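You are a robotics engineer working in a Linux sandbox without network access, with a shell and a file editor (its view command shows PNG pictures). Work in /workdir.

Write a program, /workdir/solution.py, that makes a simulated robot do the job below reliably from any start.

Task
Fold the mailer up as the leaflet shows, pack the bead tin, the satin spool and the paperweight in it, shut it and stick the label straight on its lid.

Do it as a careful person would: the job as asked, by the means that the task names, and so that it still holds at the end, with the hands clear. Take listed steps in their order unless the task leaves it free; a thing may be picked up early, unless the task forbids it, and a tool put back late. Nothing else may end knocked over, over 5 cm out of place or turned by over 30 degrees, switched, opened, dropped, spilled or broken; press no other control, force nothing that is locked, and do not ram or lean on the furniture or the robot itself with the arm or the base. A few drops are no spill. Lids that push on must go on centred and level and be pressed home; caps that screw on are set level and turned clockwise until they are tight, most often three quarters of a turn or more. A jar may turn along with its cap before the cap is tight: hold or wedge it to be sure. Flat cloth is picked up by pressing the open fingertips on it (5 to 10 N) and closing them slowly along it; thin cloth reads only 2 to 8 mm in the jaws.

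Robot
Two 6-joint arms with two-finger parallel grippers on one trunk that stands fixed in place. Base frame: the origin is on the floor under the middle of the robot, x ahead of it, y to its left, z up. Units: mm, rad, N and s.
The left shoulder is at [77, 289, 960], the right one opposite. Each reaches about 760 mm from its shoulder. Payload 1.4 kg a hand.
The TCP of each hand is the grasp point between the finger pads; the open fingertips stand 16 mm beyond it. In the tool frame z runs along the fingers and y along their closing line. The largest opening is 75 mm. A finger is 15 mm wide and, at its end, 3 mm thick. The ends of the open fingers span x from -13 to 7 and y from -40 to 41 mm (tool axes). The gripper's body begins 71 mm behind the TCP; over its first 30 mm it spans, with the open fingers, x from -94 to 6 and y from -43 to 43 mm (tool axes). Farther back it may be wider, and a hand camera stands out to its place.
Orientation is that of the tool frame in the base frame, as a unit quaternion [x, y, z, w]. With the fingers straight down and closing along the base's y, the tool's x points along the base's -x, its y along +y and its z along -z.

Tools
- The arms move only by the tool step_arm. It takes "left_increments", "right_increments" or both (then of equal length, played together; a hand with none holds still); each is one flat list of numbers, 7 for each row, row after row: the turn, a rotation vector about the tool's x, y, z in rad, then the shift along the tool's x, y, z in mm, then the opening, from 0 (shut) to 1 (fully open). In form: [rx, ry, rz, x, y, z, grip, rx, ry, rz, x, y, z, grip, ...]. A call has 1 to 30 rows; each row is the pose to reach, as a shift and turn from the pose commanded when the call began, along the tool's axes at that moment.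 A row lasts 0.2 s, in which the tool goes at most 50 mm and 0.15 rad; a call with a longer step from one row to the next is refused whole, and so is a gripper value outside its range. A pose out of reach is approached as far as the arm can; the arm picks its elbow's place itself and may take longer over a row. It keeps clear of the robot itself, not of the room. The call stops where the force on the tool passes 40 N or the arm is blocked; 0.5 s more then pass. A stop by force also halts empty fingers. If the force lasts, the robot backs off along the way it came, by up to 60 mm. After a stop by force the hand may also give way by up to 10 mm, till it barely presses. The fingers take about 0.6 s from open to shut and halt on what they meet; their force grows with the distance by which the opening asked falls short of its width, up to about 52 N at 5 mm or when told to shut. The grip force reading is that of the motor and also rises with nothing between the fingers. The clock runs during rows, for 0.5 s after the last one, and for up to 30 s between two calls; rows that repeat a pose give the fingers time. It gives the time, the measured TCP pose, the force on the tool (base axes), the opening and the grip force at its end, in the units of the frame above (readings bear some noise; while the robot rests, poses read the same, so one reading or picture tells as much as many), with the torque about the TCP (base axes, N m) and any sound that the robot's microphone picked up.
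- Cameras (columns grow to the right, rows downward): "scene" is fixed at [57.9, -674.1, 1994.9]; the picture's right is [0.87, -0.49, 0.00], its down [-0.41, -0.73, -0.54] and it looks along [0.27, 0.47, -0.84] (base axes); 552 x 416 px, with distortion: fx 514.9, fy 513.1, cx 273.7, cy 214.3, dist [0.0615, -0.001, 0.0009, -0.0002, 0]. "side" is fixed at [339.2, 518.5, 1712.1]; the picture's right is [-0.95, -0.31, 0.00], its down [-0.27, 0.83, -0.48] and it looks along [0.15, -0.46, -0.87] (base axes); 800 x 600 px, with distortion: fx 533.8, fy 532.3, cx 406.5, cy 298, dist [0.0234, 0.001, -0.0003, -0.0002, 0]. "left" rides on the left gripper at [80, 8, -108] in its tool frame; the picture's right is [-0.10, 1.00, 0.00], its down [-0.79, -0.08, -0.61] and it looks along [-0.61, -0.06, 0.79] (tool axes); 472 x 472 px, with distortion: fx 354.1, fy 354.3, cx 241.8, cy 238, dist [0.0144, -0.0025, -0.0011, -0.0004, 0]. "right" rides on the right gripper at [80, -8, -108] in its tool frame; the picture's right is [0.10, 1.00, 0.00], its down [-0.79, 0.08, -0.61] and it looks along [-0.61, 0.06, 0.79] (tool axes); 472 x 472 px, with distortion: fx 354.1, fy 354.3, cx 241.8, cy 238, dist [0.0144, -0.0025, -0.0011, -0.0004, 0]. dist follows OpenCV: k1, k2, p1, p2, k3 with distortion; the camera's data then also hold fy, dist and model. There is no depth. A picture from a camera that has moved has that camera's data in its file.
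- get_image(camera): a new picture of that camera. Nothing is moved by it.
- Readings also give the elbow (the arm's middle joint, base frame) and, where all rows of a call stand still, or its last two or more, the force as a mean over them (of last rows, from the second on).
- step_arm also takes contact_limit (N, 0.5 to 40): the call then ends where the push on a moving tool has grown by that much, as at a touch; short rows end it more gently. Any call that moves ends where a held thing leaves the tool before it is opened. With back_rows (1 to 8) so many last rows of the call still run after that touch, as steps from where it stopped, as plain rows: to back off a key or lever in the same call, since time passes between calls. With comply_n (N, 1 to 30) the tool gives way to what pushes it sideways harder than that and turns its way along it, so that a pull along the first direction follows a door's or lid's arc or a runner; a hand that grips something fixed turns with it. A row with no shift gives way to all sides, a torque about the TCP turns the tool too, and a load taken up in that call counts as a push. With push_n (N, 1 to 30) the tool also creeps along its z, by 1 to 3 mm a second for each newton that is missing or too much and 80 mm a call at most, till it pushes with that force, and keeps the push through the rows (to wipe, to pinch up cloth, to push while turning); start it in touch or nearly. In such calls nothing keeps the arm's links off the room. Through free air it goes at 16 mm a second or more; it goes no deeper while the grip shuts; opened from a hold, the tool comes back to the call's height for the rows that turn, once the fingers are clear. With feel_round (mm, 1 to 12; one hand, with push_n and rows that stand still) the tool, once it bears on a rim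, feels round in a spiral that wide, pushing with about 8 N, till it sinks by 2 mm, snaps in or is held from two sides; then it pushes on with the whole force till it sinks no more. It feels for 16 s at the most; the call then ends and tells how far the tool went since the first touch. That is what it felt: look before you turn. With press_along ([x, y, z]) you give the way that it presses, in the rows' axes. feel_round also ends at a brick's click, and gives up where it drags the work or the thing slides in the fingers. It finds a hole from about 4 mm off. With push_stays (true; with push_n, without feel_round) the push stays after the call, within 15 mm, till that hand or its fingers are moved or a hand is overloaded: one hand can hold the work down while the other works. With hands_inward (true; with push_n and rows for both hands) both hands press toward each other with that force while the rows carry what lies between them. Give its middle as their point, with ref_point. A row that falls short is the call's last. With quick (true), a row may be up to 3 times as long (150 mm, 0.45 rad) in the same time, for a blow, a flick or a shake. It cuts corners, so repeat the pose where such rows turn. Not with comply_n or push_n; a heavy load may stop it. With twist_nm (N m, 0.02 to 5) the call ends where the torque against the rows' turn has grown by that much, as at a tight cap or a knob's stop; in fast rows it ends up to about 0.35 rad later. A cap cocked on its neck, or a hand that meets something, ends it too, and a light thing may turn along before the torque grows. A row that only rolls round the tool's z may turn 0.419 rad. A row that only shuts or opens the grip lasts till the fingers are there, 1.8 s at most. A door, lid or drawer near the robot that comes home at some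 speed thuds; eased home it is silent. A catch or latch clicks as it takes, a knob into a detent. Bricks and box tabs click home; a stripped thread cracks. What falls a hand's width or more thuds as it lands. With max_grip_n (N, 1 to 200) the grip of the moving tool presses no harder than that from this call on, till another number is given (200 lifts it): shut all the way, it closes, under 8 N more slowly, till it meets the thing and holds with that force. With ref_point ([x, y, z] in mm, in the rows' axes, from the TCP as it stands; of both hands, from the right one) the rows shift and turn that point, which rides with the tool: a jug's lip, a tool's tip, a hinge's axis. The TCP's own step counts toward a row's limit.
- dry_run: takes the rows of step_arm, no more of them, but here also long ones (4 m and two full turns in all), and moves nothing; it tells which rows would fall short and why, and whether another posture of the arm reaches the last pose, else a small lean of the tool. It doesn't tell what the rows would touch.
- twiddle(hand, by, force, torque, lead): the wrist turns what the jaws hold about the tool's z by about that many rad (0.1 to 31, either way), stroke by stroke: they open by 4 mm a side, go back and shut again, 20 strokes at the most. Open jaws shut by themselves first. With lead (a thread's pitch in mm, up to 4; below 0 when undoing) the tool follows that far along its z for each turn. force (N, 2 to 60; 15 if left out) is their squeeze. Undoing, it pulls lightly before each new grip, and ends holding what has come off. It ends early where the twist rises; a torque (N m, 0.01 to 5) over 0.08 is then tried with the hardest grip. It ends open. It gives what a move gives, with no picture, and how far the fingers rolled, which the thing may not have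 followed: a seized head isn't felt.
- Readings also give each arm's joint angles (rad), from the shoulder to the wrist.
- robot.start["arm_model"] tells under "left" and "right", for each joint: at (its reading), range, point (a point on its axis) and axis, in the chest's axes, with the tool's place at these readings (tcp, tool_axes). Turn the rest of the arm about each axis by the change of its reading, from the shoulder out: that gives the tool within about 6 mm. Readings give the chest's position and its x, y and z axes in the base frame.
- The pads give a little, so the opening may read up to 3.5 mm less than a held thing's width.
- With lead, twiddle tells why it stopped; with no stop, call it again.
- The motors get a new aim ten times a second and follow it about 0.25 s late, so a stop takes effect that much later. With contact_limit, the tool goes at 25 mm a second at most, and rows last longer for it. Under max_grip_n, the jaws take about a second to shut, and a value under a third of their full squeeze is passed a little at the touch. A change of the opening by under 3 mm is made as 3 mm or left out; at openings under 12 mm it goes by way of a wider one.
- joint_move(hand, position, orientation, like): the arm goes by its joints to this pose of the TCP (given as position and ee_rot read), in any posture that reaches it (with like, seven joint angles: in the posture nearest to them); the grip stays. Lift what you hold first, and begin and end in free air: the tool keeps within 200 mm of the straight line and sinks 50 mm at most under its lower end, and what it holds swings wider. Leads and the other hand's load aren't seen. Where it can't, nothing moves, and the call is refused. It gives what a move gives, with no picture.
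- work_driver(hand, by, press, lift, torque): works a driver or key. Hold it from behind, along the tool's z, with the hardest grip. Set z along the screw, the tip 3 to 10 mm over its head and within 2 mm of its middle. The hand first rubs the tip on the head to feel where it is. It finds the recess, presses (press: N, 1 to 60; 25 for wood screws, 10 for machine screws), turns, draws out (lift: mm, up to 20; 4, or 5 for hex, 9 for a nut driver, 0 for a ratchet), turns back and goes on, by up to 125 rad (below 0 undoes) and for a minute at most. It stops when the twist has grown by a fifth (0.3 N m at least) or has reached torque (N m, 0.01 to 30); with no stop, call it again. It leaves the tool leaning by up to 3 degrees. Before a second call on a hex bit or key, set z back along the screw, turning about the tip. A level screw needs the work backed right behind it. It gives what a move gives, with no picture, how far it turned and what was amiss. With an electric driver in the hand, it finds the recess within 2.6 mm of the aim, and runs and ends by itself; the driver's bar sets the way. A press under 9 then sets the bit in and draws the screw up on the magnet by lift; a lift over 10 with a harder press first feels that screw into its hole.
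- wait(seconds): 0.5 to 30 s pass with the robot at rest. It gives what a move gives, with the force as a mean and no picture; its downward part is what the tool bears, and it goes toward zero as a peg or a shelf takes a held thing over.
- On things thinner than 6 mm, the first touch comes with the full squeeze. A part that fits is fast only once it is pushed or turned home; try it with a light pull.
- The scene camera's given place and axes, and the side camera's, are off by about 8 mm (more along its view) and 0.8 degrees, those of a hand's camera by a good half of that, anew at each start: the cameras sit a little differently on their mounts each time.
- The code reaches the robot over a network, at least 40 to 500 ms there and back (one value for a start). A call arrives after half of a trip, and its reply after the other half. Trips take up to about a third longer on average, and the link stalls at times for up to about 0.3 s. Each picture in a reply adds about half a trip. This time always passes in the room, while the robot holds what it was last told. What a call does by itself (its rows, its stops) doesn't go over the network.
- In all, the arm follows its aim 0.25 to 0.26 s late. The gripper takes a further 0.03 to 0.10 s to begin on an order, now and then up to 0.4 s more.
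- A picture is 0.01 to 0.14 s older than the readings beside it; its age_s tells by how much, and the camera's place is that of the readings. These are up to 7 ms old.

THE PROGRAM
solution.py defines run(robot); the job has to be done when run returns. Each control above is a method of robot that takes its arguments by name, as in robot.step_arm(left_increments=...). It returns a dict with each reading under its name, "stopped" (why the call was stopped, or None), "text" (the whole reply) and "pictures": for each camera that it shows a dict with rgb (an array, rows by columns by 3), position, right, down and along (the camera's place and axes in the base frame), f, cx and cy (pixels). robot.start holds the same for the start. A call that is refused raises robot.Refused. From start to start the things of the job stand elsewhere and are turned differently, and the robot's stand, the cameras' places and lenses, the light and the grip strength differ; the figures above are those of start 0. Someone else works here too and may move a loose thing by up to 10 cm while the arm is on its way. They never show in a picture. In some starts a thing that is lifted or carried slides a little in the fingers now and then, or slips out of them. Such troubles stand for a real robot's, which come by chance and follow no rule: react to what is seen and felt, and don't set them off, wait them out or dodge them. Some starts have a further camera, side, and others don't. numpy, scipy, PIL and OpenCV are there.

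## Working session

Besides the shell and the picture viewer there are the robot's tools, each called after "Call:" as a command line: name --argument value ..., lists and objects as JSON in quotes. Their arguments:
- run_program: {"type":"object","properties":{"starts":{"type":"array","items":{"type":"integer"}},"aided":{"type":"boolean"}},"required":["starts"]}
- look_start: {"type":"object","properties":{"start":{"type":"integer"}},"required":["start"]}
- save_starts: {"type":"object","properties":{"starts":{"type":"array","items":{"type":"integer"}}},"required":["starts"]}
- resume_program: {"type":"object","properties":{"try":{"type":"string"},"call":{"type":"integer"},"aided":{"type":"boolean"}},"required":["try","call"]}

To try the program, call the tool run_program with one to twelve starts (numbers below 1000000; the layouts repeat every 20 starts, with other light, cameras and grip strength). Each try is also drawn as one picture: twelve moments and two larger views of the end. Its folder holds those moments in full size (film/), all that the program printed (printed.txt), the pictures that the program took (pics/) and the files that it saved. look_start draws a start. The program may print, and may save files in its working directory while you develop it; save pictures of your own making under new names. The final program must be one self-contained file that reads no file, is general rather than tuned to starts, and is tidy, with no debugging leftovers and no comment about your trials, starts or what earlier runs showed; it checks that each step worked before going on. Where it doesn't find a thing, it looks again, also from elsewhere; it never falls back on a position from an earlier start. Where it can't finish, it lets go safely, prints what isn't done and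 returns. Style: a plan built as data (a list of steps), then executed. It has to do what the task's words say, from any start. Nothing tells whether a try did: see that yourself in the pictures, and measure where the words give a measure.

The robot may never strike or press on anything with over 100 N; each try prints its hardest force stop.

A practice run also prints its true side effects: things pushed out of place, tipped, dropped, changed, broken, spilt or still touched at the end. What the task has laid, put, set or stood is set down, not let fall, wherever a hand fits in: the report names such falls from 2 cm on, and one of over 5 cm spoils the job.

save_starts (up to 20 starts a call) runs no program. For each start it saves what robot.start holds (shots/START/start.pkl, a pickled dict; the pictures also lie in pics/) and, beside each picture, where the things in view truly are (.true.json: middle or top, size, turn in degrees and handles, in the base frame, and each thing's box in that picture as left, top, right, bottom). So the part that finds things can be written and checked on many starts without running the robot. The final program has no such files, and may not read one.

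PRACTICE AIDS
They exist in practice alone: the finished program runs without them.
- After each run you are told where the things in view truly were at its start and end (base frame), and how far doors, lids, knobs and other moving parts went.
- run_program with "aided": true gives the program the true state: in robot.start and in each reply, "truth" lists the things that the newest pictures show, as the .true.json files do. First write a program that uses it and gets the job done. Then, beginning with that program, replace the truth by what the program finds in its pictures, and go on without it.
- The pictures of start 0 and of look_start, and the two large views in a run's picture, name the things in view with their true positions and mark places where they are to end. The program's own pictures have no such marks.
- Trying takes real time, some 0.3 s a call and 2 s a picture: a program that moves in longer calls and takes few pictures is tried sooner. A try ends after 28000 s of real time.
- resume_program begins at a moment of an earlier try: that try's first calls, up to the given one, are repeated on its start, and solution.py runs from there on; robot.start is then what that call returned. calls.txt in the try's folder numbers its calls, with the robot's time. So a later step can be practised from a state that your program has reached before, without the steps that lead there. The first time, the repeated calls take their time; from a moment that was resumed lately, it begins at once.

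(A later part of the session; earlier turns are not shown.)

```bash
cd /workdir && cat src/10_geom.py src/20_arm.py src/30_blank.py
```

```text
"""Fold the mailer, pack it, shut it and label it.

Units are mm, degrees (for card and hand angles) and rad (for joints). The flat blank serves as the target by which
both arms and all cameras are calibrated; from then on poses are those of the true fingertips.
"""
import copy
import re
from collections import Counter, namedtuple
from functools import cache, partial
from itertools import product

import cv2
import numpy as np
from scipy.ndimage import map_coordinates
from scipy.optimize import least_squares
from scipy.spatial.distance import cdist
from scipy.spatial.transform import Rotation, Slerp

TABLE = 740.0                       # height of the table's top
X, Y, Z = np.eye(3)


class Failed(Exception):
    """A step did not do what it should."""


class Unfinished(Exception):
    """The job cannot be taken further."""


class Slipped(Failed):
    """What the fingers held has left them."""


# ---------------------------------------------------------------- geometry

def vec(*v):
    return np.array(v, float)


def unit(v):
    return v / (np.linalg.norm(v, axis=-1, keepdims=True) + 1e-12)


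def turn(axis, degrees):
    return exp_rot(np.radians(degrees) * unit(np.asarray(axis, float)))


def exp_rot(v):
    return cv2.Rodrigues(np.array(v, float))[0]


def log_rot(R):
    return Rotation.from_matrix(R).as_rotvec()


def sind(a):
    return np.sin(np.radians(a))


def cosd(a):
    return np.cos(np.radians(a))


def wrap(degrees, period=360.0):
    return (degrees + period / 2) % period - period / 2


class Pose:
    """A rigid placement: pose(points) maps points out of it, a * b chains two."""

    def __init__(self, p=(0, 0, 0), R=np.eye(3)):
        self.p, self.R = np.array(p, float), np.array(R, float)

    def __call__(self, points):
        return np.asarray(points, float) @ self.R.T + self.p

    def __mul__(self, other):
        return Pose(self(other.p), self.R @ other.R)

    def inv(self):
        return Pose(-self.R.T @ self.p, self.R.T)

    def shifted(self, d):
        return Pose(self.p + d, self.R)

    def towards(self, other, t):
        return Pose(self.p + (other.p - self.p) * t, self.R @ exp_rot(log_rot(self.R.T @ other.R) * t))

    @property
    def yaw(self):
        return np.degrees(np.arctan2(self.R[1, 0], self.R[0, 0]))


def flat(x, y, yaw, z=TABLE):
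    return Pose((x, y, z), turn(Z, yaw))


def hinge(point, axis, degrees):
    R = turn(axis, degrees)
    return Pose(point - R @ point, R)


def hand(yaw=0.0, lean=0.0, towards=0.0):
    """Fingers down and turned by yaw (at 0 the camera looks along x), then leant so that they point to a bearing."""
    return turn(turn(Z, towards) @ -Y, lean) @ turn(Z, yaw) @ np.diag([-1.0, 1.0, -1.0])


# ---------------------------------------------------------------- arms

TIP = vec(0, 0, 16)                 # the fingertips, from the TCP
PAD = vec(0, 0, -11)                # where the pads bear, from the fingertips
OPENING = 75.0
PINS = 60.0, 32.0                   # the openings of a hand that holds the mailer down
STICTION = vec(2, 6, 4, 4, 4, 4) / 1000       # how far each joint stays behind its aim
STIFFNESS = vec(75, 75, 72, 15.5, 11, 10) * 1000    # of the motors, in N mm a rad
FLEX = vec(2, 0.8, 2.2, 5, 9, 10) / 1e6             # of the links, which the readings don't show, in rad a N mm
BACKLASH = vec(2, 1, 0, 0, 0.3, 0.3) / 1000   # how far each link stays behind its motor
# What is calibrated, as (expected value, spread): joint zeros; turn and shift of the camera's mount; turn and shift of
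# the arm's foot; give of the joints under the arm's weight.
ARM_PRIOR = np.array([(0, .03)] * 3 + [(0, .07)] * 3 + [(0, .005)] * 3 + [(0, 3.5)] * 3 + [(0, .01), (-.015, .015), (0, .03)]
                     + [(0, 20)] * 3 + [(.006, .005), (.025, .012), (.13, .05), (.22, .08)]).T


class Press:
    """A force that the hand is to exert at a point given from the fingertips, in the hand's axes."""

    def __init__(self, force=(0, 0, 0), at=(0, 0, 0), torque=(0, 0, 0)):
        self.force, self.at, self.torque = np.array([force, at, torque], float)

    def wrench(self, pose):
        return np.r_[self.force, np.cross(pose.R @ self.at, self.force) + self.torque]


class Key:
    """One moment of a stroke: the fingertips' pose and opening, what they press with, the panels' angles then, and
    by how many degrees the touch is aslant to the way that the panel goes."""

    def __init__(self, pose, opening, press=Press(), angles=None, slant=0.0):
        self.pose, self.opening, self.press, self.angles, self.slant = pose, opening, press, angles, slant
        self.holds = False          # whether the fingertip must be found to hold an edge here
        self.pinch = False          # whether the fingers are to shut here
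        self.firm = False           # whether the fingertips must have got here before they go on
        self.peak = False           # whether the stroke has done its work here

    def shifted(self, d):
        return Key(self.pose.shifted(d), self.opening, angles=self.angles)

    def aimed(self, off):
        return Key(self.pose.shifted(off), self.opening, self.press, self.angles)

    def backed(self, distance):
        return self.shifted(-distance * self.pose.R[:, 2])


class Arm:
    """Kinematics of one arm, as its motors read them and as they truly are."""

    def __init__(self, start, name):
        model = start["arm_model"][name]
        chest = Pose(start["chest position"], np.array(start["chest axes"]).T)
        self.name, self.side = name, 1 if name == "left" else -1
        self.joints = [i for i, a in enumerate(model["axis"]) if np.any(a)]
        self.zero, self.limits = np.array(model["at"])[self.joints], np.array(model["range"])[self.joints]
        self.points = chest(model["point"])[self.joints]
        self.axes = unit(np.array(model["axis"])[self.joints] @ chest.R.T)
        self.cross = np.array([np.cross(np.eye(3), a) for a in self.axes])
        self.tool = chest * Pose(model["tcp"], Rotation.from_matrix(np.array(model["tool_axes"]).T).as_matrix())
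        self.mount = self.tool.inv() * Camera(start["pictures"][name]).pose
        self.errors = ARM_PRIOR[0].copy()
        self.q = self.zero.copy()           # as last read
        self.aim = self.zero.copy()         # where the joints should be
        self.sent = self.tool               # the pose last commanded
        self.drift = np.zeros(6)            # which way each joint last went, -1 to 1
        self.grip = 1.0
        self.astray = False                 # whether a stop has left the commanded pose in doubt
        self.load = 0.0                     # the radius of what the fingers carry
        self.wrench = np.zeros(6)           # the force and torque that the hand is told to exert

    def chain(self, q):
        """TCP place and axes, joint places and joint axes, for any array of joint readings."""
        R, t = np.eye(3), np.zeros(3)
        points, axes = np.empty(q.shape + (3,)), np.empty(q.shape + (3,))
        d = (q - self.zero)[..., None, None]
        turns = np.eye(3) + np.sin(d) * self.cross + (1 - np.cos(d)) * (self.cross @ self.cross)
        for j in range(6):
            points[..., j, :], axes[..., j, :] = R @ self.points[j] + t, R @ self.axes[j]
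            R = R @ turns[..., j, :, :]
            t = points[..., j, :] - R @ self.points[j]
        return R @ self.tool.p + t, R @ self.tool.R, points, axes

    def true_chain(self, q, drift=0.0, errors=None):
        """The same for the true arm, with the fingertips' place for the TCP's."""
        e = self.errors if errors is None else errors
        p, R, points, axes = self.chain(q)
        load = np.zeros(q.shape)
        for centre, last, mass in ((points[..., 2, :], 2, 1.5), (points[..., 3, :], 3, 1.2), (p - R @ vec(44, 0, 110), 5, 1)):
            arm = centre[..., None, :] - points[..., :last, :]
            load[..., :last] += mass * (arm[..., 0] * axes[..., :last, 1] - arm[..., 1] * axes[..., :last, 0]) / 1000
        p, R, points, axes = self.chain(q + e[:6] + load * np.r_[0, e[18:22], 0] - drift * BACKLASH)
        foot, about = exp_rot(e[12:15]), vec(380, 100, TABLE)
        shift = about - foot @ about + e[15:18]
        return (p + R @ TIP) @ foot.T + shift, foot @ R, points @ foot.T + shift, axes @ foot.T

    def true_mount(self, errors=None):
        """The camera, from the fingertips."""
        e = self.errors if errors is None else errors
        return Pose(self.mount.p + e[9:12] - TIP, exp_rot(e[6:9]) @ self.mount.R)

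    def torques(self, q, wrench):
        tip, _, points, axes = self.true_chain(q)
        return (np.cross(axes, tip[..., None, :] - points) * wrench[..., None, :3] + axes * wrench[..., None, 3:]).sum(axis=-1)

    def give(self, q, wrench):
        """How far the joints' aims must lead for the hand to exert this."""
        return self.torques(q, wrench) * (1 / STIFFNESS + FLEX)

    @property
    def pose(self):
        return Pose(*self.true_chain(self.q - FLEX * self.torques(self.q, self.wrench), self.drift)[:2])

    @property
    def felt(self):
        """The force that the fingertips exert, from how far the joints are behind their aims."""
        torques = (self.aim + self.give(self.aim, self.wrench) - self.q) * STIFFNESS
        levers = self.torques(self.q, np.eye(6)[:3]).T
        weights = 1 / (STICTION * STIFFNESS + 0.1 * np.abs(torques))
        return np.linalg.lstsq(levers * weights[:, None], torques * weights, rcond=None)[0]

    @property
    def goal(self):
        return Pose(*self.true_chain(self.aim)[:2])

    def solve(self, poses, q=None):
        """Joint readings that bring the fingertips to these poses, and how far each is from the joints' ends."""
        p, R = np.array([a.p for a in poses]), np.array([a.R for a in poses])
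        q = np.broadcast_to(self.aim if q is None else q, (len(poses), 6)).copy()
        size, busy = np.full(len(q), np.inf), np.arange(len(q))
        for _ in range(40):
            at, axes_at, points, axes = self.true_chain(q[busy])
            miss = np.c_[(p[busy] - at) / 200, log_rot(R[busy] @ axes_at.swapaxes(1, 2))]
            before, size[busy] = size[busy], np.linalg.norm(miss, axis=1)
            J = np.concatenate([np.cross(axes, at[:, None] - points) / 200, axes], axis=2)
            damping = (1e-4 + 0.05 * size[busy])[:, None, None] * np.eye(6)
            step = np.linalg.solve(J @ J.swapaxes(1, 2) + damping, J @ miss[..., None])[..., 0]
            q[busy] += step / np.maximum(1, np.abs(step).max(axis=1, keepdims=True) / 0.4)
            busy = busy[(size[busy] > 2e-4) & (size[busy] < 0.97 * before)]
            if not len(busy):
                break
        room = np.minimum(q - self.limits[:, 0], self.limits[:, 1] - q)
        room[:, 2] = np.minimum(room[:, 2], q[:, 2] - 0.3)
        return q, np.where(size < 2e-3, room.min(axis=1), -1.0)

    def posture(self, poses):
        """Solve from the arm's usual posture, turned towards each pose."""
        d = np.array([a.p for a in poses]) - self.points[0]
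        q = np.tile(vec(0, 0.7, 1.4, 0.9, 1.57, 0), (len(poses), 1))
        q[:, 0] = np.arctan2(d[:, 1], d[:, 0]) * self.axes[0, 2]
        return self.solve(poses, q)

    def line(self, *stops, step=30.0, swing=7.0):
        """Rows along straight lines. A stop is a pose, or else an opening in mm or a Press for the poses after it."""
        poses, grips, wrenches, last, grip, wrench, press = [], [], [], self.goal, self.grip, self.wrench, None
        for stop in stops:
            if isinstance(stop, Press):
                press = stop
            elif not isinstance(stop, Pose):
                grip = min(1.0, stop / OPENING)
            else:
                after = wrench if press is None else press.wrench(stop)
                angle = np.degrees(np.linalg.norm(log_rot(last.R.T @ stop.R)))
                n = int(np.ceil(max(np.linalg.norm(stop.p - last.p) / step, angle / swing, np.abs(after - wrench)[:3].max() / 4, 1e-3)))
                poses += [last.towards(stop, (i + 1) / n) for i in range(n)]
                grips += [grip] * n
                wrenches += list(np.linspace(wrench, after, n + 1)[1:])
                last, wrench = stop, after
        q, room = self.posture(poses)
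        if room.min() < 0.03:
            raise Failed(f"the {self.name} hand cannot reach {poses[room.argmin()].p.round()}")
        return list(zip(q, grips, wrenches))

    def sweep(self, pose, opening=None):
        """Rows that turn the joints evenly to a pose."""
        (q,), (room,) = self.posture([pose])
        if room < 0.03:
            raise Failed(f"the {self.name} hand cannot reach {pose.p.round()}")
        return self.sweep_joints(q, opening=opening)

    def sweep_joints(self, *stops, opening=None, pace=0.075):
        """Rows that turn the joints evenly through these readings, easing off and in. The opening changes on the way."""
        grip, path = self.grip if opening is None else min(1.0, opening / OPENING), np.array([self.aim, *stops])
        gone = np.r_[0, np.cumsum((np.abs(np.diff(path, axis=0)) * vec(1, 1, 1, 0.8, 0.8, 0.7)).max(axis=1) + 1e-6)]
        t = np.linspace(0, 1, 4 + int(gone[-1] / pace))[1:]
        way = np.transpose([np.interp(t * t * (3 - 2 * t) * gone[-1], gone, j) for j in path.T])
        return [(q, grip if share > 0.45 else self.grip, np.zeros(6)) for q, share in zip(way, t)]

    def commands(self, rows):
        """The TCP poses to send for these rows: ahead of their aims by what the joints stick and give."""
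        out, aim, drift, last = [], self.aim, self.drift, self.sent
        for q, grip, wrench in rows:
            drift = np.clip(drift + (q - aim) / 0.002, -1, 1)
            pose = Pose(*self.chain(q + drift * STICTION + self.give(q, wrench))[:2])
            n = int(max(np.linalg.norm(pose.p - last.p) / 48, np.linalg.norm(log_rot(last.R.T @ pose.R)) / 0.145)) + 1
            out += [(last.towards(pose, (i + 1) / n), grip, q, drift, wrench) for i in range(n)]
            aim, last = q, pose
        return out


class Machine:
    """The robot: plays rows on both arms and keeps their state."""

    def __init__(self, robot):
        self.robot, self.reply = robot, robot.start
        self.left, self.right = self.arms = [Arm(robot.start, name) for name in ("left", "right")]
        self.read(robot.start)

    def read(self, reply):
        self.reply = reply
        for arm in self.arms:
            tcp = Pose(reply[arm.name + "_position"], Rotation.from_quat(reply[arm.name + "_ee_rot"]).as_matrix())
            arm.q = np.array(reply[arm.name + "_joint angles"])[arm.joints]
            p, R, points, axes = arm.chain(arm.q)
            J = np.c_[np.cross(axes, p - points) / 0.1, axes / 0.001].T
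            miss = np.r_[(tcp.p - p) / 0.1, log_rot(tcp.R @ R.T) / 0.001]
            arm.q += np.linalg.solve(J.T @ J + np.eye(6) / 0.001 ** 2, J.T @ miss)
            arm.tcp, arm.opening = tcp, reply[arm.name + "_opening"]
            arm.force = np.array(reply[arm.name + "_contact_force"])

    def play(self, rows, **options):
        """Play {arm: rows} together; the shorter list waits at its end. Tells what was heard."""
        plans = {arm: arm.commands(r) for arm, r in rows.items()}
        count, heard = max(map(len, plans.values())), ""
        for first in range(0, count, 30):
            args = {}
            for arm, plan in plans.items():
                part = (plan + plan[-1:] * count)[first:min(count, first + 30)]
                steps = [(arm.sent.inv() * pose, grip) for pose, grip, *_ in part]
                args[arm.name + "_increments"] = [float(v) for s, grip in steps for v in (*log_rot(s.R), *s.p, grip)]
                arm.sent, arm.grip, arm.aim, arm.drift, arm.wrench = part[-1]
            self.read(self.robot.step_arm(**args, **options))
            short = re.search(r"out of reach.*?row (\d+)", self.reply["text"])
            heard += str(self.reply["text"].partition("heard:")[2].split("\n")[0])
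            if self.reply["stopped"] or short:
                for arm, plan in plans.items():
                    arm.sent, arm.aim, arm.wrench, arm.astray = arm.tcp, arm.q.copy(), np.zeros(6), True
                    if not self.reply["stopped"]:
                        arm.sent, arm.grip, arm.aim, arm.drift, arm.wrench = plan[min(len(plan) - 1, max(0, first + int(short[1]) - 2))]
                if "held thing left" in str(self.reply["stopped"]):
                    raise Slipped(self.reply["stopped"])
                raise Failed(f"the arm stopped short: {self.reply['stopped'] or 'out of reach'}")
        return heard

    def move(self, arm, *stops, step=30.0, swing=7.0, **options):
        return self.play({arm: arm.line(*stops, step=step, swing=swing)}, **options)

    def settle(self):
        """Wait till the arms, in free air, have stopped swinging."""
        for arm in self.arms:
            if arm.astray:
                self.read(self.robot.joint_move(hand=arm.name, position=arm.sent.p.tolist(), like=list(self.reply[arm.name + "_joint angles"]),
                                                orientation=Rotation.from_matrix(arm.sent.R).as_quat().tolist()))
                arm.astray = False; LOG('  resync', arm.tcp.p - arm.sent.p, arm.pose.p - arm.goal.p)
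        for _ in range(5):
            before = np.array([arm.q for arm in self.arms])
            self.read(self.robot.wait(seconds=0.6))
            if np.abs(before - [arm.q for arm in self.arms]).max() < 0.0015:
                break

    def picture(self, name):
        return Camera(self.robot.get_image(camera=name)["pictures"][name])


# ---------------------------------------------------------------- the mailer
# Its frame: the origin is under the middle of the floor, x points to the lid, y to the left.

CARD = 2.2
HALF_X, HALF_Y, WALL, LID = 54.0, 88.3, 63.0, 104.5
EAR_Y, WING_Y, ROLL = 84.7, 76.5, 6.7
# Cut edges of the left half of the flat blank, with the card on their right.
CUTS = [[(-106.6, 0), (-108, 5.4), (-112, 9.4), (-117.4, 10.8), (-117.4, 86)],
        [(-115, 89), (-114, 108.6), (-99.1, 135.1), (-61, 135.1)], [(-55.8, 137), (-55.8, 151)],
        [(-51.6, 160), (-48.6, 219.4), (-41, 219.4)], [(-15, 219.4), (15, 219.4)], [(41, 219.4), (48.6, 219.4), (51.6, 160)],
        [(55.8, 151), (55.8, 137)], [(61, 135.1), (99.1, 135.1), (114, 108.6), (115, 92)],
        [(122.2, 92), (129.4, 103), (138.7, 113), (162.8, 131), (196.1, 131), (214.9, 78.2)],
        [(226, 72.8), (265, 72.5), (278.5, 58), (278.5, 0)]]
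SLOTS = [[(x, 79.9), (x + 21.1, 79.9), (x + 21.1, 83.5), (x, 83.5), (x, 79.9)] for x in (17.7, -38.8)]


def edge_points(lines, spacing=3.0):
    """Points on the top face along these cuts and their mirror images, with the cuts' directions and outward normals."""
    points, along = [], []
    for line in lines:
        for a, b in zip(np.array(line), np.array(line)[1:]):
            n = max(1, int(np.linalg.norm(b - a) / spacing))
            points += [(*(a + (b - a) * (i + 1) / (n + 1)), CARD) for i in range(n)]
            along += [(*unit(b - a), 0)] * n
    return [np.vstack([v, v * vec(1, -1, 1)]) for v in (np.array(points), np.array(along), np.cross(Z, along))]


FLAT_EDGES = edge_points(CUTS + SLOTS)


def flat_edges(camera, blank, reach):
    """The flat blank's edges that a picture shows: points in the blank's frame, pixels and normals."""
    points, along, outward = FLAT_EDGES
    heights, pixels, normals = camera.steps(camera.pink, blank(points), along @ blank.R.T, outward @ blank.R.T, reach)
    return [values[heights > 0.2] for values in (points, pixels, normals)]


def place_camera(camera, blank, seeds, reaches, spread=(0.04, 8.0)):
    """Move a camera till the flat blank's outline fits its picture: (share of the edges that fit, camera, edges)."""
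    def moved(v):
        return camera.at(camera.pose * Pose(v[3:] * spread[1], exp_rot(v[:3] * spread[0])))

    fits = []
    for v in seeds:
        for reach in reaches:
            points, pixels, normals = flat_edges(moved(v), blank, reach)
            fit = least_squares(lambda v: np.r_[((moved(v).project(blank(points)) - pixels) * normals).sum(axis=1),
                                                v * min(1, reach / 12)], v, loss="cauchy", f_scale=reach / 5, max_nfev=6)
            v = fit.x
        good = np.abs(fit.fun[:-6]) < 1.2
        in_view = np.sum(moved(v).sample(camera.free, blank(FLAT_EDGES[0])[None]) > 0)
        fits.append((good.sum() / max(in_view, 120), moved(v), (points[good], pixels[good], normals[good])))
        if fits[-1][0] > 0.85:
            break
    return max(fits, key=lambda fit: fit[0])


# ---------------------------------------------------------------- calibration

FINGER_ENDS = np.array([(6, -39, -1.0), (6, 39, -1.0)])      # the open fingers' corners that a hand's camera sees


def finger_ends(cameras, mount):
    """The pixels of the open fingers' ends, from what stays dark in all of a hand's pictures."""
    grey = np.percentile([c.rgb.max(axis=2) / np.median(c.rgb[:150].max(axis=2)) for c in cameras], 65, axis=0)
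    ends = []
    for u0, v0 in cameras[0].at(mount).project(FINGER_ENDS).round().astype(int):
        window = grey[v0 - 45:v0 + 50, u0 - 40:u0 + 40]
        dark, light = np.percentile(window, 4), np.median(window[:6])
        _, labels, stats, _ = cv2.connectedComponentsWithStats((window < (dark + light) / 2).astype(np.uint8))
        finger = max(set(labels[-1]) - {0}, key=lambda i: stats[i, 4])
        top = stats[finger, 1]
        u = int(round(np.nonzero(labels[top:top + 4] == finger)[1].mean()))
        end = window[top - 4:top + 5, u - 8:u + 9]
        cover = np.clip((np.median(end[:2]) - end) / (np.median(end[:2]) - end[-1].min()), 0, 1)
        cover[cover < 0.15] = 0
        ends.append((u0 - 40 + u + (cover[:8] * np.arange(-8, 9)).sum() / cover[:8].sum(),
                     v0 - 45 + top + 4.5 - cover[:, 7:10].mean(axis=1).sum()))
    return np.array(ends)


def fit_arm(arm, views, blank, ends=None):
    """Set the arm's errors so that its views of the blank, and of its own fingers, fit. Gives the misfit in pixels."""
    q, drift = np.array([v[0] for v in views]), np.array([v[1] for v in views])

    def misfit(u):
        errors = ARM_PRIOR[0] + u * ARM_PRIOR[1]
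        mount, out = arm.true_mount(errors), [u]
        for p, R, (_, _, camera, (points, pixels, normals)) in zip(*arm.true_chain(q, drift, errors)[:2], views):
            out.append(((camera.at(Pose(p, R) * mount).project(blank(points[::3])) - pixels[::3]) * normals[::3]).sum(axis=1) / 3)
        if ends is not None:
            out.append((views[0][2].at(mount).project(FINGER_ENDS) - ends).ravel() / 0.15)
        return np.concatenate(out)

    fit = least_squares(misfit, (arm.errors - ARM_PRIOR[0]) / ARM_PRIOR[1], max_nfev=10)
    arm.errors = ARM_PRIOR[0] + fit.x * ARM_PRIOR[1]
    return 3 * np.sqrt(np.mean(fit.fun[len(arm.errors):] ** 2))
```

```bash
cd /workdir && cat src/40_job.py src/45_look.py src/50_moves.py
```

```text
# ---------------------------------------------------------------- the job

class Job(Machine):
    """What is known of the things, and the steps that are done to them."""

    def __init__(self, robot):
        super().__init__(robot)
        self.box = None             # the mailer's pose
        self.angles = dict.fromkeys(PANELS, 0.0)
        self.stirred = set()        # the panels that have been worked on since the last look
        self.edge = None            # the table's near edge
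        self.things = {}            # what else stands on the table, as something to keep clear of
        self.items = {}             # the poses of the tops of the things to pack, and of the label
        self.fixed = {}             # the fixed cameras' true places
        self.woods = {}             # how each camera shows the bare table
        self.rests = {}
        self.holder, self.down = None, 0    # the hand that pins the mailer, and how hard
        self.done = set()           # what has been done that no look can tell
        self.tries = Counter()

    # ------------------------------------------------------------ looking

    def rest_pose(self, arm):
        """Where a hand waits, and its camera sees the whole mailer from its own side, from as far off as its reach allows."""
        y = 40 * round(self.box.p[1] / 40)
        if (arm.name, y) not in self.rests:
            poses, costs, target = [], [], vec(385, y, TABLE + 50)
            for bearing, rise, distance, roll in product(range(110, 146, 5), range(38, 51, 3), range(380, 501, 15), (-10, 0, 10)):
                ray = -turn(Z, arm.side * bearing) @ vec(cosd(rise), 0, sind(rise))
                R = turn(ray, roll) @ hand(arm.side * bearing + 180, 64 - rise, arm.side * bearing + 180)
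                poses.append(Pose(target - distance * ray - R @ arm.true_mount().p, R))
                costs.append(((bearing - 120) / 10) ** 2 + ((rise - 46) / 4) ** 2 + (roll / 12) ** 2 - distance / 20)
            self.rests[arm.name, y] = poses[np.argmin(np.where(arm.posture(poses)[1] > 0.1, costs, np.inf))]
        return self.rests[arm.name, y]

    def resting(self, arm):
        return np.linalg.norm(arm.goal.p - self.rest_pose(arm).p) < 12

    def view(self, name):
        """A picture with its camera's true place."""
        camera, arm = self.picture(name), getattr(self, name, None)
        camera.pose = arm.pose * arm.true_mount() if arm else self.fixed.get(name, camera.pose)
        hide_robot(camera, self.arms)
        if self.woods.get(name) is None:
            self.woods[name] = camera.wood(80)
        if self.woods[name] is None:
            camera.free[:] = 0
        else:
            camera.balance(self.woods[name])
        return camera

    def views(self):
        for arm in self.arms:
            if not self.resting(arm):
                self.leave(arm)
        self.settle()
        return [self.view(name) for name in ("left", "right", *self.fixed)]

    def aside(self, arm, wide):
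        return arm.sweep(Pose((300, arm.side * wide, 960), hand(arm.side * 10)), OPENING)

    def find_blank(self):
        """Take the hands aside, and find the flat blank and, by it, the fixed cameras."""
        names, self.fixed = [name for name in self.robot.start["pictures"] if name not in ("left", "right")], {}
        for wide in (430, 520, 330):
            self.play({arm: self.aside(arm, wide) for arm in self.arms})
            cameras = [self.view(name) for name in names]
            half = [point for cut in CUTS for point in cut]
            score, self.box = spot(cameras, "mailer", TABLE, np.array(half + [(x, -y) for x, y in half[::-1]]), range(-60, 61, 2), 20,
                                   lambda grid: grid[..., 0] > 150)
            for name, camera in zip(names, cameras):
                share, placed, _ = place_camera(camera, self.box, [np.zeros(6)], (14, 8, 5, 3), (0.015, 8))
                LOG(' blank', name, round(score, 2), round(share, 2), self.box.p, round(self.box.yaw))
                if share > 0.4:
                    self.fixed[name] = placed.pose
            if self.fixed:
                return cameras
        raise Failed("the mailer is not to be seen")

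    def view_poses(self, arm, count):
        """Joint readings from which a hand sees the blank well, as unlike each other as its reach allows."""
        rng = np.random.default_rng(0)
        poses = []
        for _ in range(600):
            R = hand(rng.uniform(-110, 110)) @ turn(Y, rng.uniform(-5, 35)) @ turn(X, rng.uniform(-25, 25))
            target = self.box((rng.uniform(-20, 90), rng.uniform(-60, 60), 0))
            pose = Pose(target - R @ (unit(vec(-0.4, 0, 0.92)) * rng.uniform(230, 300) + vec(80, 0, -124)), R)
            if pose.p[2] > 835 and pose.p[0] > 270 and self.box.inv()(pose.p)[0] < 150:
                poses.append(pose)
        q, room = arm.posture(poses)
        q = q[room > 0.12]
        scaled = q * vec(2, 2, 1.5, 2, 2, 1)
        chosen = [int(np.argmin(np.abs(q[:, 5]) + np.abs(q[:, 4] - 1.57)))]
        while len(chosen) < min(count, len(q)):
            chosen.append(int(np.linalg.norm(scaled[:, None] - scaled[chosen], axis=2).min(axis=1).argmax()))
        return q[sorted(chosen, key=lambda i: q[i, 5])]

    def calibrate(self, arm):
        """Look at the blank from many postures, last from the hand's place of rest, and fit the arm's errors to that."""
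        views, seeds = [], [vec(a, b, 0, 0, 0, 0) for a in (0, -2, 2) for b in (0, -2, 2)]
        arm.errors = ARM_PRIOR[0].copy()
        for q in [*self.view_poses(arm, 9), None]:
            self.play({arm: arm.sweep(self.rest_pose(arm)) if q is None else arm.sweep_joints(q)})
            self.settle()
            camera = self.picture(arm.name).at(arm.pose * arm.true_mount())
            share, placed, edges = place_camera(camera, self.box, seeds, (30 if len(views) < 3 else 14, 14, 8, 5, 4))
            if share > 0.62:
                views.append((arm.q, arm.drift, placed, edges))
                fit_arm(arm, views, self.box)
        misfit = fit_arm(arm, views, self.box, finger_ends([v[2] for v in views], arm.true_mount())) if len(views) > 5 else np.inf
        LOG(arm.name, len(views), round(misfit, 2), (arm.errors - ARM_PRIOR[0]) / ARM_PRIOR[1])
        if misfit > 2.5:
            raise Failed(f"the {arm.name} hand's pictures of the blank do not fit together")

    def on_table(self, grid):
        return (self.edge.inv()(grid)[..., 0] > 10) & (self.things["leaflet"].distance(grid) > 10) & (grid[..., 0] < self.things["leaflet"].pose.p[0] + 40)

    def survey(self, cameras):
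        """Find the table's edge and what stands round the mailer."""
        blank = self.box(FLAT_EDGES[0])[:, 0]
        self.edge = spot(cameras, "table", TABLE, np.array([(30, 260), (0, 260), (0, -260), (30, -260)]), range(-12, 13, 2), 30,
                         lambda grid: (np.abs(grid[..., 0] - blank.min() + 35) < 50) & (np.abs(grid[..., 1] - self.box.p[1]) < 40))[1]
        foot = spot(cameras, "leaflet", TABLE, np.array([(60, 205), (0, 205), (0, -205), (60, -205)]), range(-12, 13, 2), 30,
                    lambda grid: (grid[..., 0] > blank.max()) & (np.abs(grid[..., 1] - self.box.p[1]) < 130))[1]
        self.things = {"leaflet": Slab(foot * Pose(R=turn(Y, -66)), [(-20, 260), (340, 260), (340, -260), (-20, -260)], -100, 4)}
        self.find_items(cameras)
        row = np.array([self.items[name].p for name in ITEMS])
        along = np.linalg.svd(row - row.mean(axis=0))[2][0]
        self.things["board"] = block(flat(*row.mean(axis=0)[:2], np.degrees(np.arctan2(along[1], along[0]))), 133, 63, BOARD + 1)
        self.find_feeder(cameras)
        LOG(' survey edge', self.edge.p, round(self.edge.yaw), 'foot', foot.p, round(foot.yaw), 'board', self.things["board"].pose.p, round(self.things["board"].pose.yaw))

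    def find_items(self, cameras):
        for name in (name for name in ITEMS if name not in self.done):
            score, pose = spot(cameras, name, TABLE + 22, closed(26 * np.array(ROUND)), [0], 14, self.on_table)
            LOG('  item', name, round(score, 2), solid_error(name, pose))
            if score > 0.08:
                self.note_item(name, pose)
            elif name not in self.items:
                raise Failed(f"the {name} is not to be seen")

    def note_item(self, name, pose):
        on_board = "board" not in self.things or self.things["board"].distance(vec(*pose.p[:2], TABLE)) < 0
        self.items[name] = flat(*pose.p[:2], pose.yaw, TABLE + ITEM + BOARD * on_board)
        self.things[name] = Slab(flat(*pose.p[:2], 0), 29 * np.array(ROUND[::3]), -50, ITEM + BOARD)

    def find_feeder(self, cameras):
        """Find the label's feeder, and look at the label from above."""
        arm, square = self.left, 62 * np.array([(1, 1), (1, -1), (-1, -1), (-1, 1)])
        score, feeder = spot(cameras, "feeder", TABLE + FEEDER / 2, closed(square), range(-45, 45, 10), 20,
                             lambda grid: self.on_table(grid) & (self.edge.inv()(grid)[..., 0] > 50))
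        LOG('  feeder', round(score, 2), feeder.p)
        self.things["feeder"] = block(flat(*feeder.p[:2], feeder.yaw), 80, 80, FEEDER + 1)
        near, mount = flat(feeder.p[0] - 25, feeder.p[1], 0, TABLE + FEEDER), arm.true_mount()
        Rs = [hand(yaw) @ turn(Y, lean) for lean in (0, 10, -10, 20, -20) for yaw in (0, 25, -25, 50)]
        poses = [Pose(near.p - R @ (mount.p + 270 * unit(vec(-0.34, 0, 0.94))), R) for R in Rs]
        self.travel(arm, poses[np.argmax(np.minimum(arm.posture(poses)[1], 0.15))], OPENING)
        self.settle()
        self.items["label"] = find_solid(self.view(arm.name), "label", LABEL, 0, near, range(-60, 61, 5))
        self.things["feeder"] = block(self.items["label"] * Pose((39, 0, -FEEDER)), 62, 62, FEEDER + 1)

    def set_up(self):
        def measure():
            cameras = self.find_blank()
            for arm in self.arms:
                self.calibrate(arm)
                if arm is self.left:
                    self.play({arm: self.aside(arm, 480)})
            self.play({self.left: self.left.sweep(self.rest_pose(self.left))})
            for name, camera in zip([name for name in self.robot.start["pictures"] if name not in ("left", "right")], cameras):
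                camera.pose = self.fixed.get(name, camera.pose)
            self.survey(cameras + self.views())
            self.done.add("set up")

        return 0, measure

    def backdrop(self, camera):
        """Where a picture shows the leaflet, or what lies beyond the table's edge."""
        grid = camera.on_level(np.mgrid[:camera.lit.shape[0]:8, :camera.lit.shape[1]:8][::-1].reshape(2, -1).T, TABLE)
        return cv2.resize(np.uint8(~self.on_table(grid)).reshape(-(-camera.lit.shape[0] // 8), -1), camera.lit.shape[::-1])

    def estimate(self, cameras):
        """See where the mailer is and how its creases stand, starting from what should have become of it."""
        sights, box, angles = [Sight(camera, self.backdrop(camera)) for camera in cameras], self.box, self.angles
        if "floor" in self.stirred:
            box = seek_place(sights, box, angles, 16)
        angles = seek_angles(sights, box, angles, self.stirred | {"back wall"}, 2)
        for _ in range(3):
            box, angles = refine(sights, seek_place(sights, box, angles, 8), angles)
            angles, before = seek_angles(sights, box, angles, HINGES, 8), angles
            if angles == before:
                break
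        self.box, self.angles = box, {**angles, "floor": 0.0}
        for side in (side for side in SIDES if angles[side + " outer wall"] > 80):
            self.angles.update({name: 90.0 for name in HINGES if side in name and ("wall" in name or "ear" in name and angles[name] > 45)})

    def look(self):
        self.cameras = self.views()
        self.estimate(self.cameras)
        self.stirred = set()

    # ------------------------------------------------------------ moving about

    def other(self, arm):
        return self.right if arm is self.left else self.left

    def room(self, arm, rows, angles=None, touching=(), other_rows=None, finger=0, slack=6):
        """For each thing, the room round an arm in each of these rows. The fingers, or one, may meet the touching panels."""
        centres, radii = balls = arm_balls(arm, rows)
        free = hand_balls(arm.side)[:FINGER_BALLS, 4] * finger >= 0
        room = {name: (thing.distance(centres) - radii)[:, FINGER_BALLS * (name in touching):].min(axis=1) for name, thing in self.things.items()}
        room["table"] = (centres[..., 2] - radii - TABLE)[:, FINGER_BALLS:].min(axis=1)
        tips = centres[:, :6]
        room["table's edge"] = np.where(tips[..., 2] < TABLE + 20, self.edge.inv()(tips)[..., 0], 1000).min(axis=1)
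        for name, pose in panel_poses(self.box, {**self.angles, **(angles or {})}).items():
            gaps = Slab(pose, PANELS[name][3], 0, CARD).distance(centres) - radii
            gaps[:, :FINGER_BALLS] += slack + 1000 * free * (name in touching)
            room[name] = gaps.min(axis=1)
        sent = arm_balls(arm, rows, sent=True)
        room["stand"] = (PLINTH.distance(sent[0]) - radii).min(axis=1)
        room["trunk"] = (TRUNK.distance(sent[0]) - radii)[:, :-10].min(axis=1)
        if other_rows != []:
            other = self.other(arm)
            other_rows = other_rows or [(other.aim, other.grip, other.wrench)]
            theirs, theirs_sent = arm_balls(other, other_rows), arm_balls(other, other_rows, sent=True)
            room["other arm"] = np.min([gap(balls, theirs), gap(sent, theirs) + 4, gap(balls, theirs_sent) + 4, gap(sent, theirs_sent) + 4], axis=0)
        return room

    def clearance(self, arm, rows, **options):
        """The least room round an arm along these rows, and what it is to."""
        return min((gaps.min(), name) for name, gaps in self.room(arm, rows, **options).items())

    def lack(self, arm, stops, opening):
        """How much room a way through these joint readings lacks. It should have that of its ends, and more away from them."""
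        rows = arm.sweep_joints(*stops, opening=opening, pace=0.028)
        tips, lacks = arm.chain(np.array([row[0] for row in rows]))[0], {}
        away = [0.1 * np.linalg.norm(tips - tips[end], axis=1) for end in (0, -1)]
        for name, gaps in self.room(arm, rows).items():
            lacks[name] = np.maximum(0, np.minimum(np.minimum(gaps[0] + away[0], gaps[-1] + away[1]), 18) - gaps)
        worst = max(lacks, key=lambda name: lacks[name].max())
        return lacks[worst].max() + 0.02 * np.sum(list(lacks.values())), worst

    def travel(self, arm, pose, opening=None, must=False):
        """Take a hand through free air to a pose: by the first plain way that leaves room, or else by one mended at random."""
        def aside(p, back, up, *level):
            return p.shifted(vec(*level or (0, 0), up) - back * p.R[:, 2])

        here, rng, shifts = arm.goal, np.random.default_rng(0), [(0, 60), (70, 0), (50, 80), (0, 150)]
        shifts += list(rng.uniform((0, 0, -70, -90), (80, 110, 60, 90), (14, 4)))
        q, joints = arm.posture([pose] + [aside(p, *shift) for p in (here, pose) for shift in shifts])
        if joints[0] < 0.03:
            raise Failed(f"the {arm.name} hand cannot reach {pose.p.round()}")
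        goal, (outs, ins) = q[0], np.split(np.where(joints[1:, None] > 0.05, q[1:], np.repeat([arm.aim, q[0]], len(shifts), axis=0)), 2)
        ways = [(arm.aim, goal)] + [way for out, back in zip(outs, ins) for way in ((out, goal), (arm.aim, back), (out, back))]
        best = (np.inf,)
        for i in range(220):
            if i < len(ways):
                way = np.linspace(*ways[i], 3)
            else:
                way = best[2] + rng.normal(0, rng.choice((0.05, 0.12, 0.3)), (3, 6)) * vec(0.6, 0.6, 0.6, 1, 1, 1.5) * (rng.random((3, 1)) < 0.6)
                way = np.clip(way, np.maximum(arm.limits[:, 0] + 0.08, vec(-9, -9, 0.36, -9, -9, -9)), arm.limits[:, 1] - 0.08)
            best = min(best, (*self.lack(arm, [*way, goal], opening), way), key=lambda b: b[0])
            if best[0] < 2.5 + i / 60:
                break
        if best[0] > 2.5: LOG('   travel', arm.name, round(best[0]), best[1], i)
        if best[0] > 14 and not must:
            raise Failed(f"the {arm.name} hand finds no way past the {best[1]}")
        self.play({arm: arm.sweep_joints(*best[2], goal, opening=opening)})

    def leave(self, arm):
        self.travel(arm, self.rest_pose(arm), OPENING, must=True)

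    def make_way(self, arm):
        """Take the other hand aside, unless it is at work."""
        if self.resting(self.other(arm)):
            self.play({self.other(arm): self.aside(self.other(arm), 470)})

    def let_go(self):
        """After a mishap: stop pressing, open the fingers a little, draw the hands back and take them away."""
        self.stirred.add("floor")
        for arm in sorted(self.arms, key=lambda arm: arm.name == self.holder):
            arm.load = 0.0
            for away in (-arm.pose.R[:, 2], Z, unit(Z + arm.side * Y), Z / 1000):
                try:
                    if arm.pose.p[2] < TABLE + 240:
                        here = arm.pose
                        self.move(arm, Press(), here, arm.opening + 14, here, here, here.shifted(45 * away), step=8, max_grip_n=200)
                    self.leave(arm)
                    break
                except (Failed, self.robot.Refused) as trouble:
                    print(f"drawing back: {trouble}")
        self.holder, self.down = None, 0

    def crease(self, name, along=0.0):
        """A crease's frame as it stands now, moved along the crease."""
        return panel_poses(self.box, self.angles)[PANELS[name][0]] * CREASES[name] * Pose((0, along, 0))

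    def key_rows(self, arm, keys):
        """Rows for a list of Keys, and the least room that the joints have in them."""
        q, room = arm.posture([key.pose for key in keys])
        at, force, torque = np.swapaxes([(key.pose.R @ key.press.at, key.press.force, key.press.torque) for key in keys], 0, 1)
        return list(zip(q, [key.opening / OPENING for key in keys], np.c_[force, np.cross(at, force) + torque])), room

    def rate(self, arm, keys, touching):
        """How much room a stroke leaves, and to what."""
        rows, joints = self.key_rows(arm, keys)
        if joints.min() < 0.04:
            return -100.0, "reach"
        return min([(joints.min() * 150, "joints")] + [self.clearance(arm, [row], angles=key.angles, touching=touching, other_rows=[])
                                                       for row, key in zip(rows, keys)])

    def pins(self, spots, down, work):
        """Keys in which fingertips bear on one of these spots, each with how near the work comes to shifting it."""
        leans = [(0, 0)] + [(lean, towards) for lean in (18, 36) for towards in range(0, 360, 45)]
        hands = [(hand(yaw, *lean), 0) for yaw in range(-120, 121, 30) for lean in leans]
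        hands += [(hand(yaw) @ turn(Y, lean), opening) for yaw in range(-135, 136, 15) for lean in (-30, -15, 0, 15, 30, 42) for opening in PINS]
        keys = [Key(Pose((x, y, CARD + 6 * abs(R[2, 0]) + 2.7 * abs(R[2, 1])), R), opening) for x, y in spots for R, opening in hands]
        tips = np.array([key.pose(np.outer((-0.5, 0.5), Y) * key.opening) for key in keys])
        on_card = np.min([Slab(Pose(), PANELS[name][3], -99, 99).distance(tips) for name in self.lying(work)], axis=0).max(axis=1) < -7
        places, forces = np.array([key.pose(key.press.at) for key in work]), np.array([key.press.force for key in work])
        strain = np.abs(np.cross(places - self.box(tips.mean(axis=1))[:, None], forces)[..., 2]).max(axis=1)
        strain /= down * np.array([20 + key.opening / 2 for key in keys])
        for wall in (name for name in PANELS if PANELS[name][0] == "floor"):
            edge = self.crease(wall)
            lifting = (np.cross(places - edge.p, forces) @ edge.R[:, 1]).max()
            strain = np.maximum(strain, lifting / (160 + 0.7 * down * np.maximum(0, -edge.inv()(self.box(tips))[..., 0]).mean(axis=1)))
        return [(Key(self.box * keys[i].pose, keys[i].opening), strain[i]) for i in np.nonzero(on_card & (strain < 1.15))[0]]

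    def pinches(self, arm, name):
        """Keys in which a hand takes the standing front wall, or the lid by way of a flat wing, by its faces, as for pins."""
        if name == "lid":
            keys = [self.astride(name, (x, arm.side * 68), turn(Y, 90) @ hand(yaw) @ turn(Y, lean * arm.side * np.sign(yaw)), {}, 30)
                    for x in (190, 198) for yaw in (-90, 90) for lean in (38, 48, 58, 68)]
        else:
            upright = np.clip(86, self.angles[name], self.angles[name] + 4)
            keys = [self.astride(name, (-106, arm.side * y), turn(Y, -90) @ hand(yaw) @ turn(Y, lean), {name: upright}, 22)
                    for y in (0, 18, 35, 50) for yaw in (-90, 90) for lean in (-30, -15, 0, 15, 30, 45)]
        for key in keys:
            key.pinch = True
        return [(key, 0.0) for key in keys]

    def lying(self, work):
        """The panels that stay flat on the table during a stroke."""
        poses = panel_poses(self.box, {**self.angles, **next(key for key in work if key.peak).angles})
        return [name for name, pose in poses.items() if pose(CORNERS[name])[:, 2].max() < TABLE + 5]

    def best_pin(self, arm, spots, down, work):
        """How well, and in what Key, a hand can best hold the mailer while the other works: at a spot, or by a named panel."""
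        named = isinstance(spots, str)
        options = self.pinches(arm, spots) if named else self.pins(spots, down, work)
        if not options:
            return -np.inf, None
        rows, joints = self.key_rows(arm, [key.backed(up) for up in (0, 45) for key, _ in options])
        fit = np.nonzero(joints.reshape(2, -1).min(axis=0) > 0.1)[0]
        if not len(fit):
            return -np.inf, None
        keys, strain = zip(*[options[i] for i in fit])
        hardest = max(work, key=lambda key: np.linalg.norm(key.press.force[:2]))
        rows = [(*rows[i][:2], self.bracing(key.pose, down, hardest).wrench(key.pose)) for i, key in zip(fit, keys)]
        work_rows, touching = self.key_rows(self.other(arm), work)[0], self.lying(work) + [spots, arm.name + " lid wing"][:named * (1 + (spots == "lid"))]
        rooms = [self.room(arm, rows, key.angles, touching, [] if i else work_rows[::2], slack=0) for i, key in enumerate(work[1::5] + [key for key in work if key.peak])]
        room = np.min([gaps for room in rooms for gaps in room.values()], axis=0)
        score = np.minimum(room, 16) + 0.05 * room - 6 * np.array(strain)
        score -= [10 * (1 + key.pose.R[2, 2]) + 0.08 * max(0, arm.side * (self.box.p[1] - key.pose.p[1])) for key in keys]
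        best = score.argmax()
        P = self.box.inv() * keys[best].pose; LOG('   pin', arm.name, P.p, keys[best].opening, P.R[:, 0], P.R[:, 2], 'twist', round(strain[best], 2), min((round(g[best]), n) for r in rooms for n, g in r.items()))
        return score[best], keys[best]

    def bracing(self, pose, down, key):
        """What a pinning hand presses with, so as to take most of what the other hand pushes with."""
        push = key.press.force * vec(1, 1, 0)
        share = np.clip(1 - 0.35 * down / (np.linalg.norm(push) + 1e-6), 0.4, 1)
        return Press(-down * Z - share * push, torque=-share * np.cross(key.pose(key.press.at) - pose.p, push) * Z)
```

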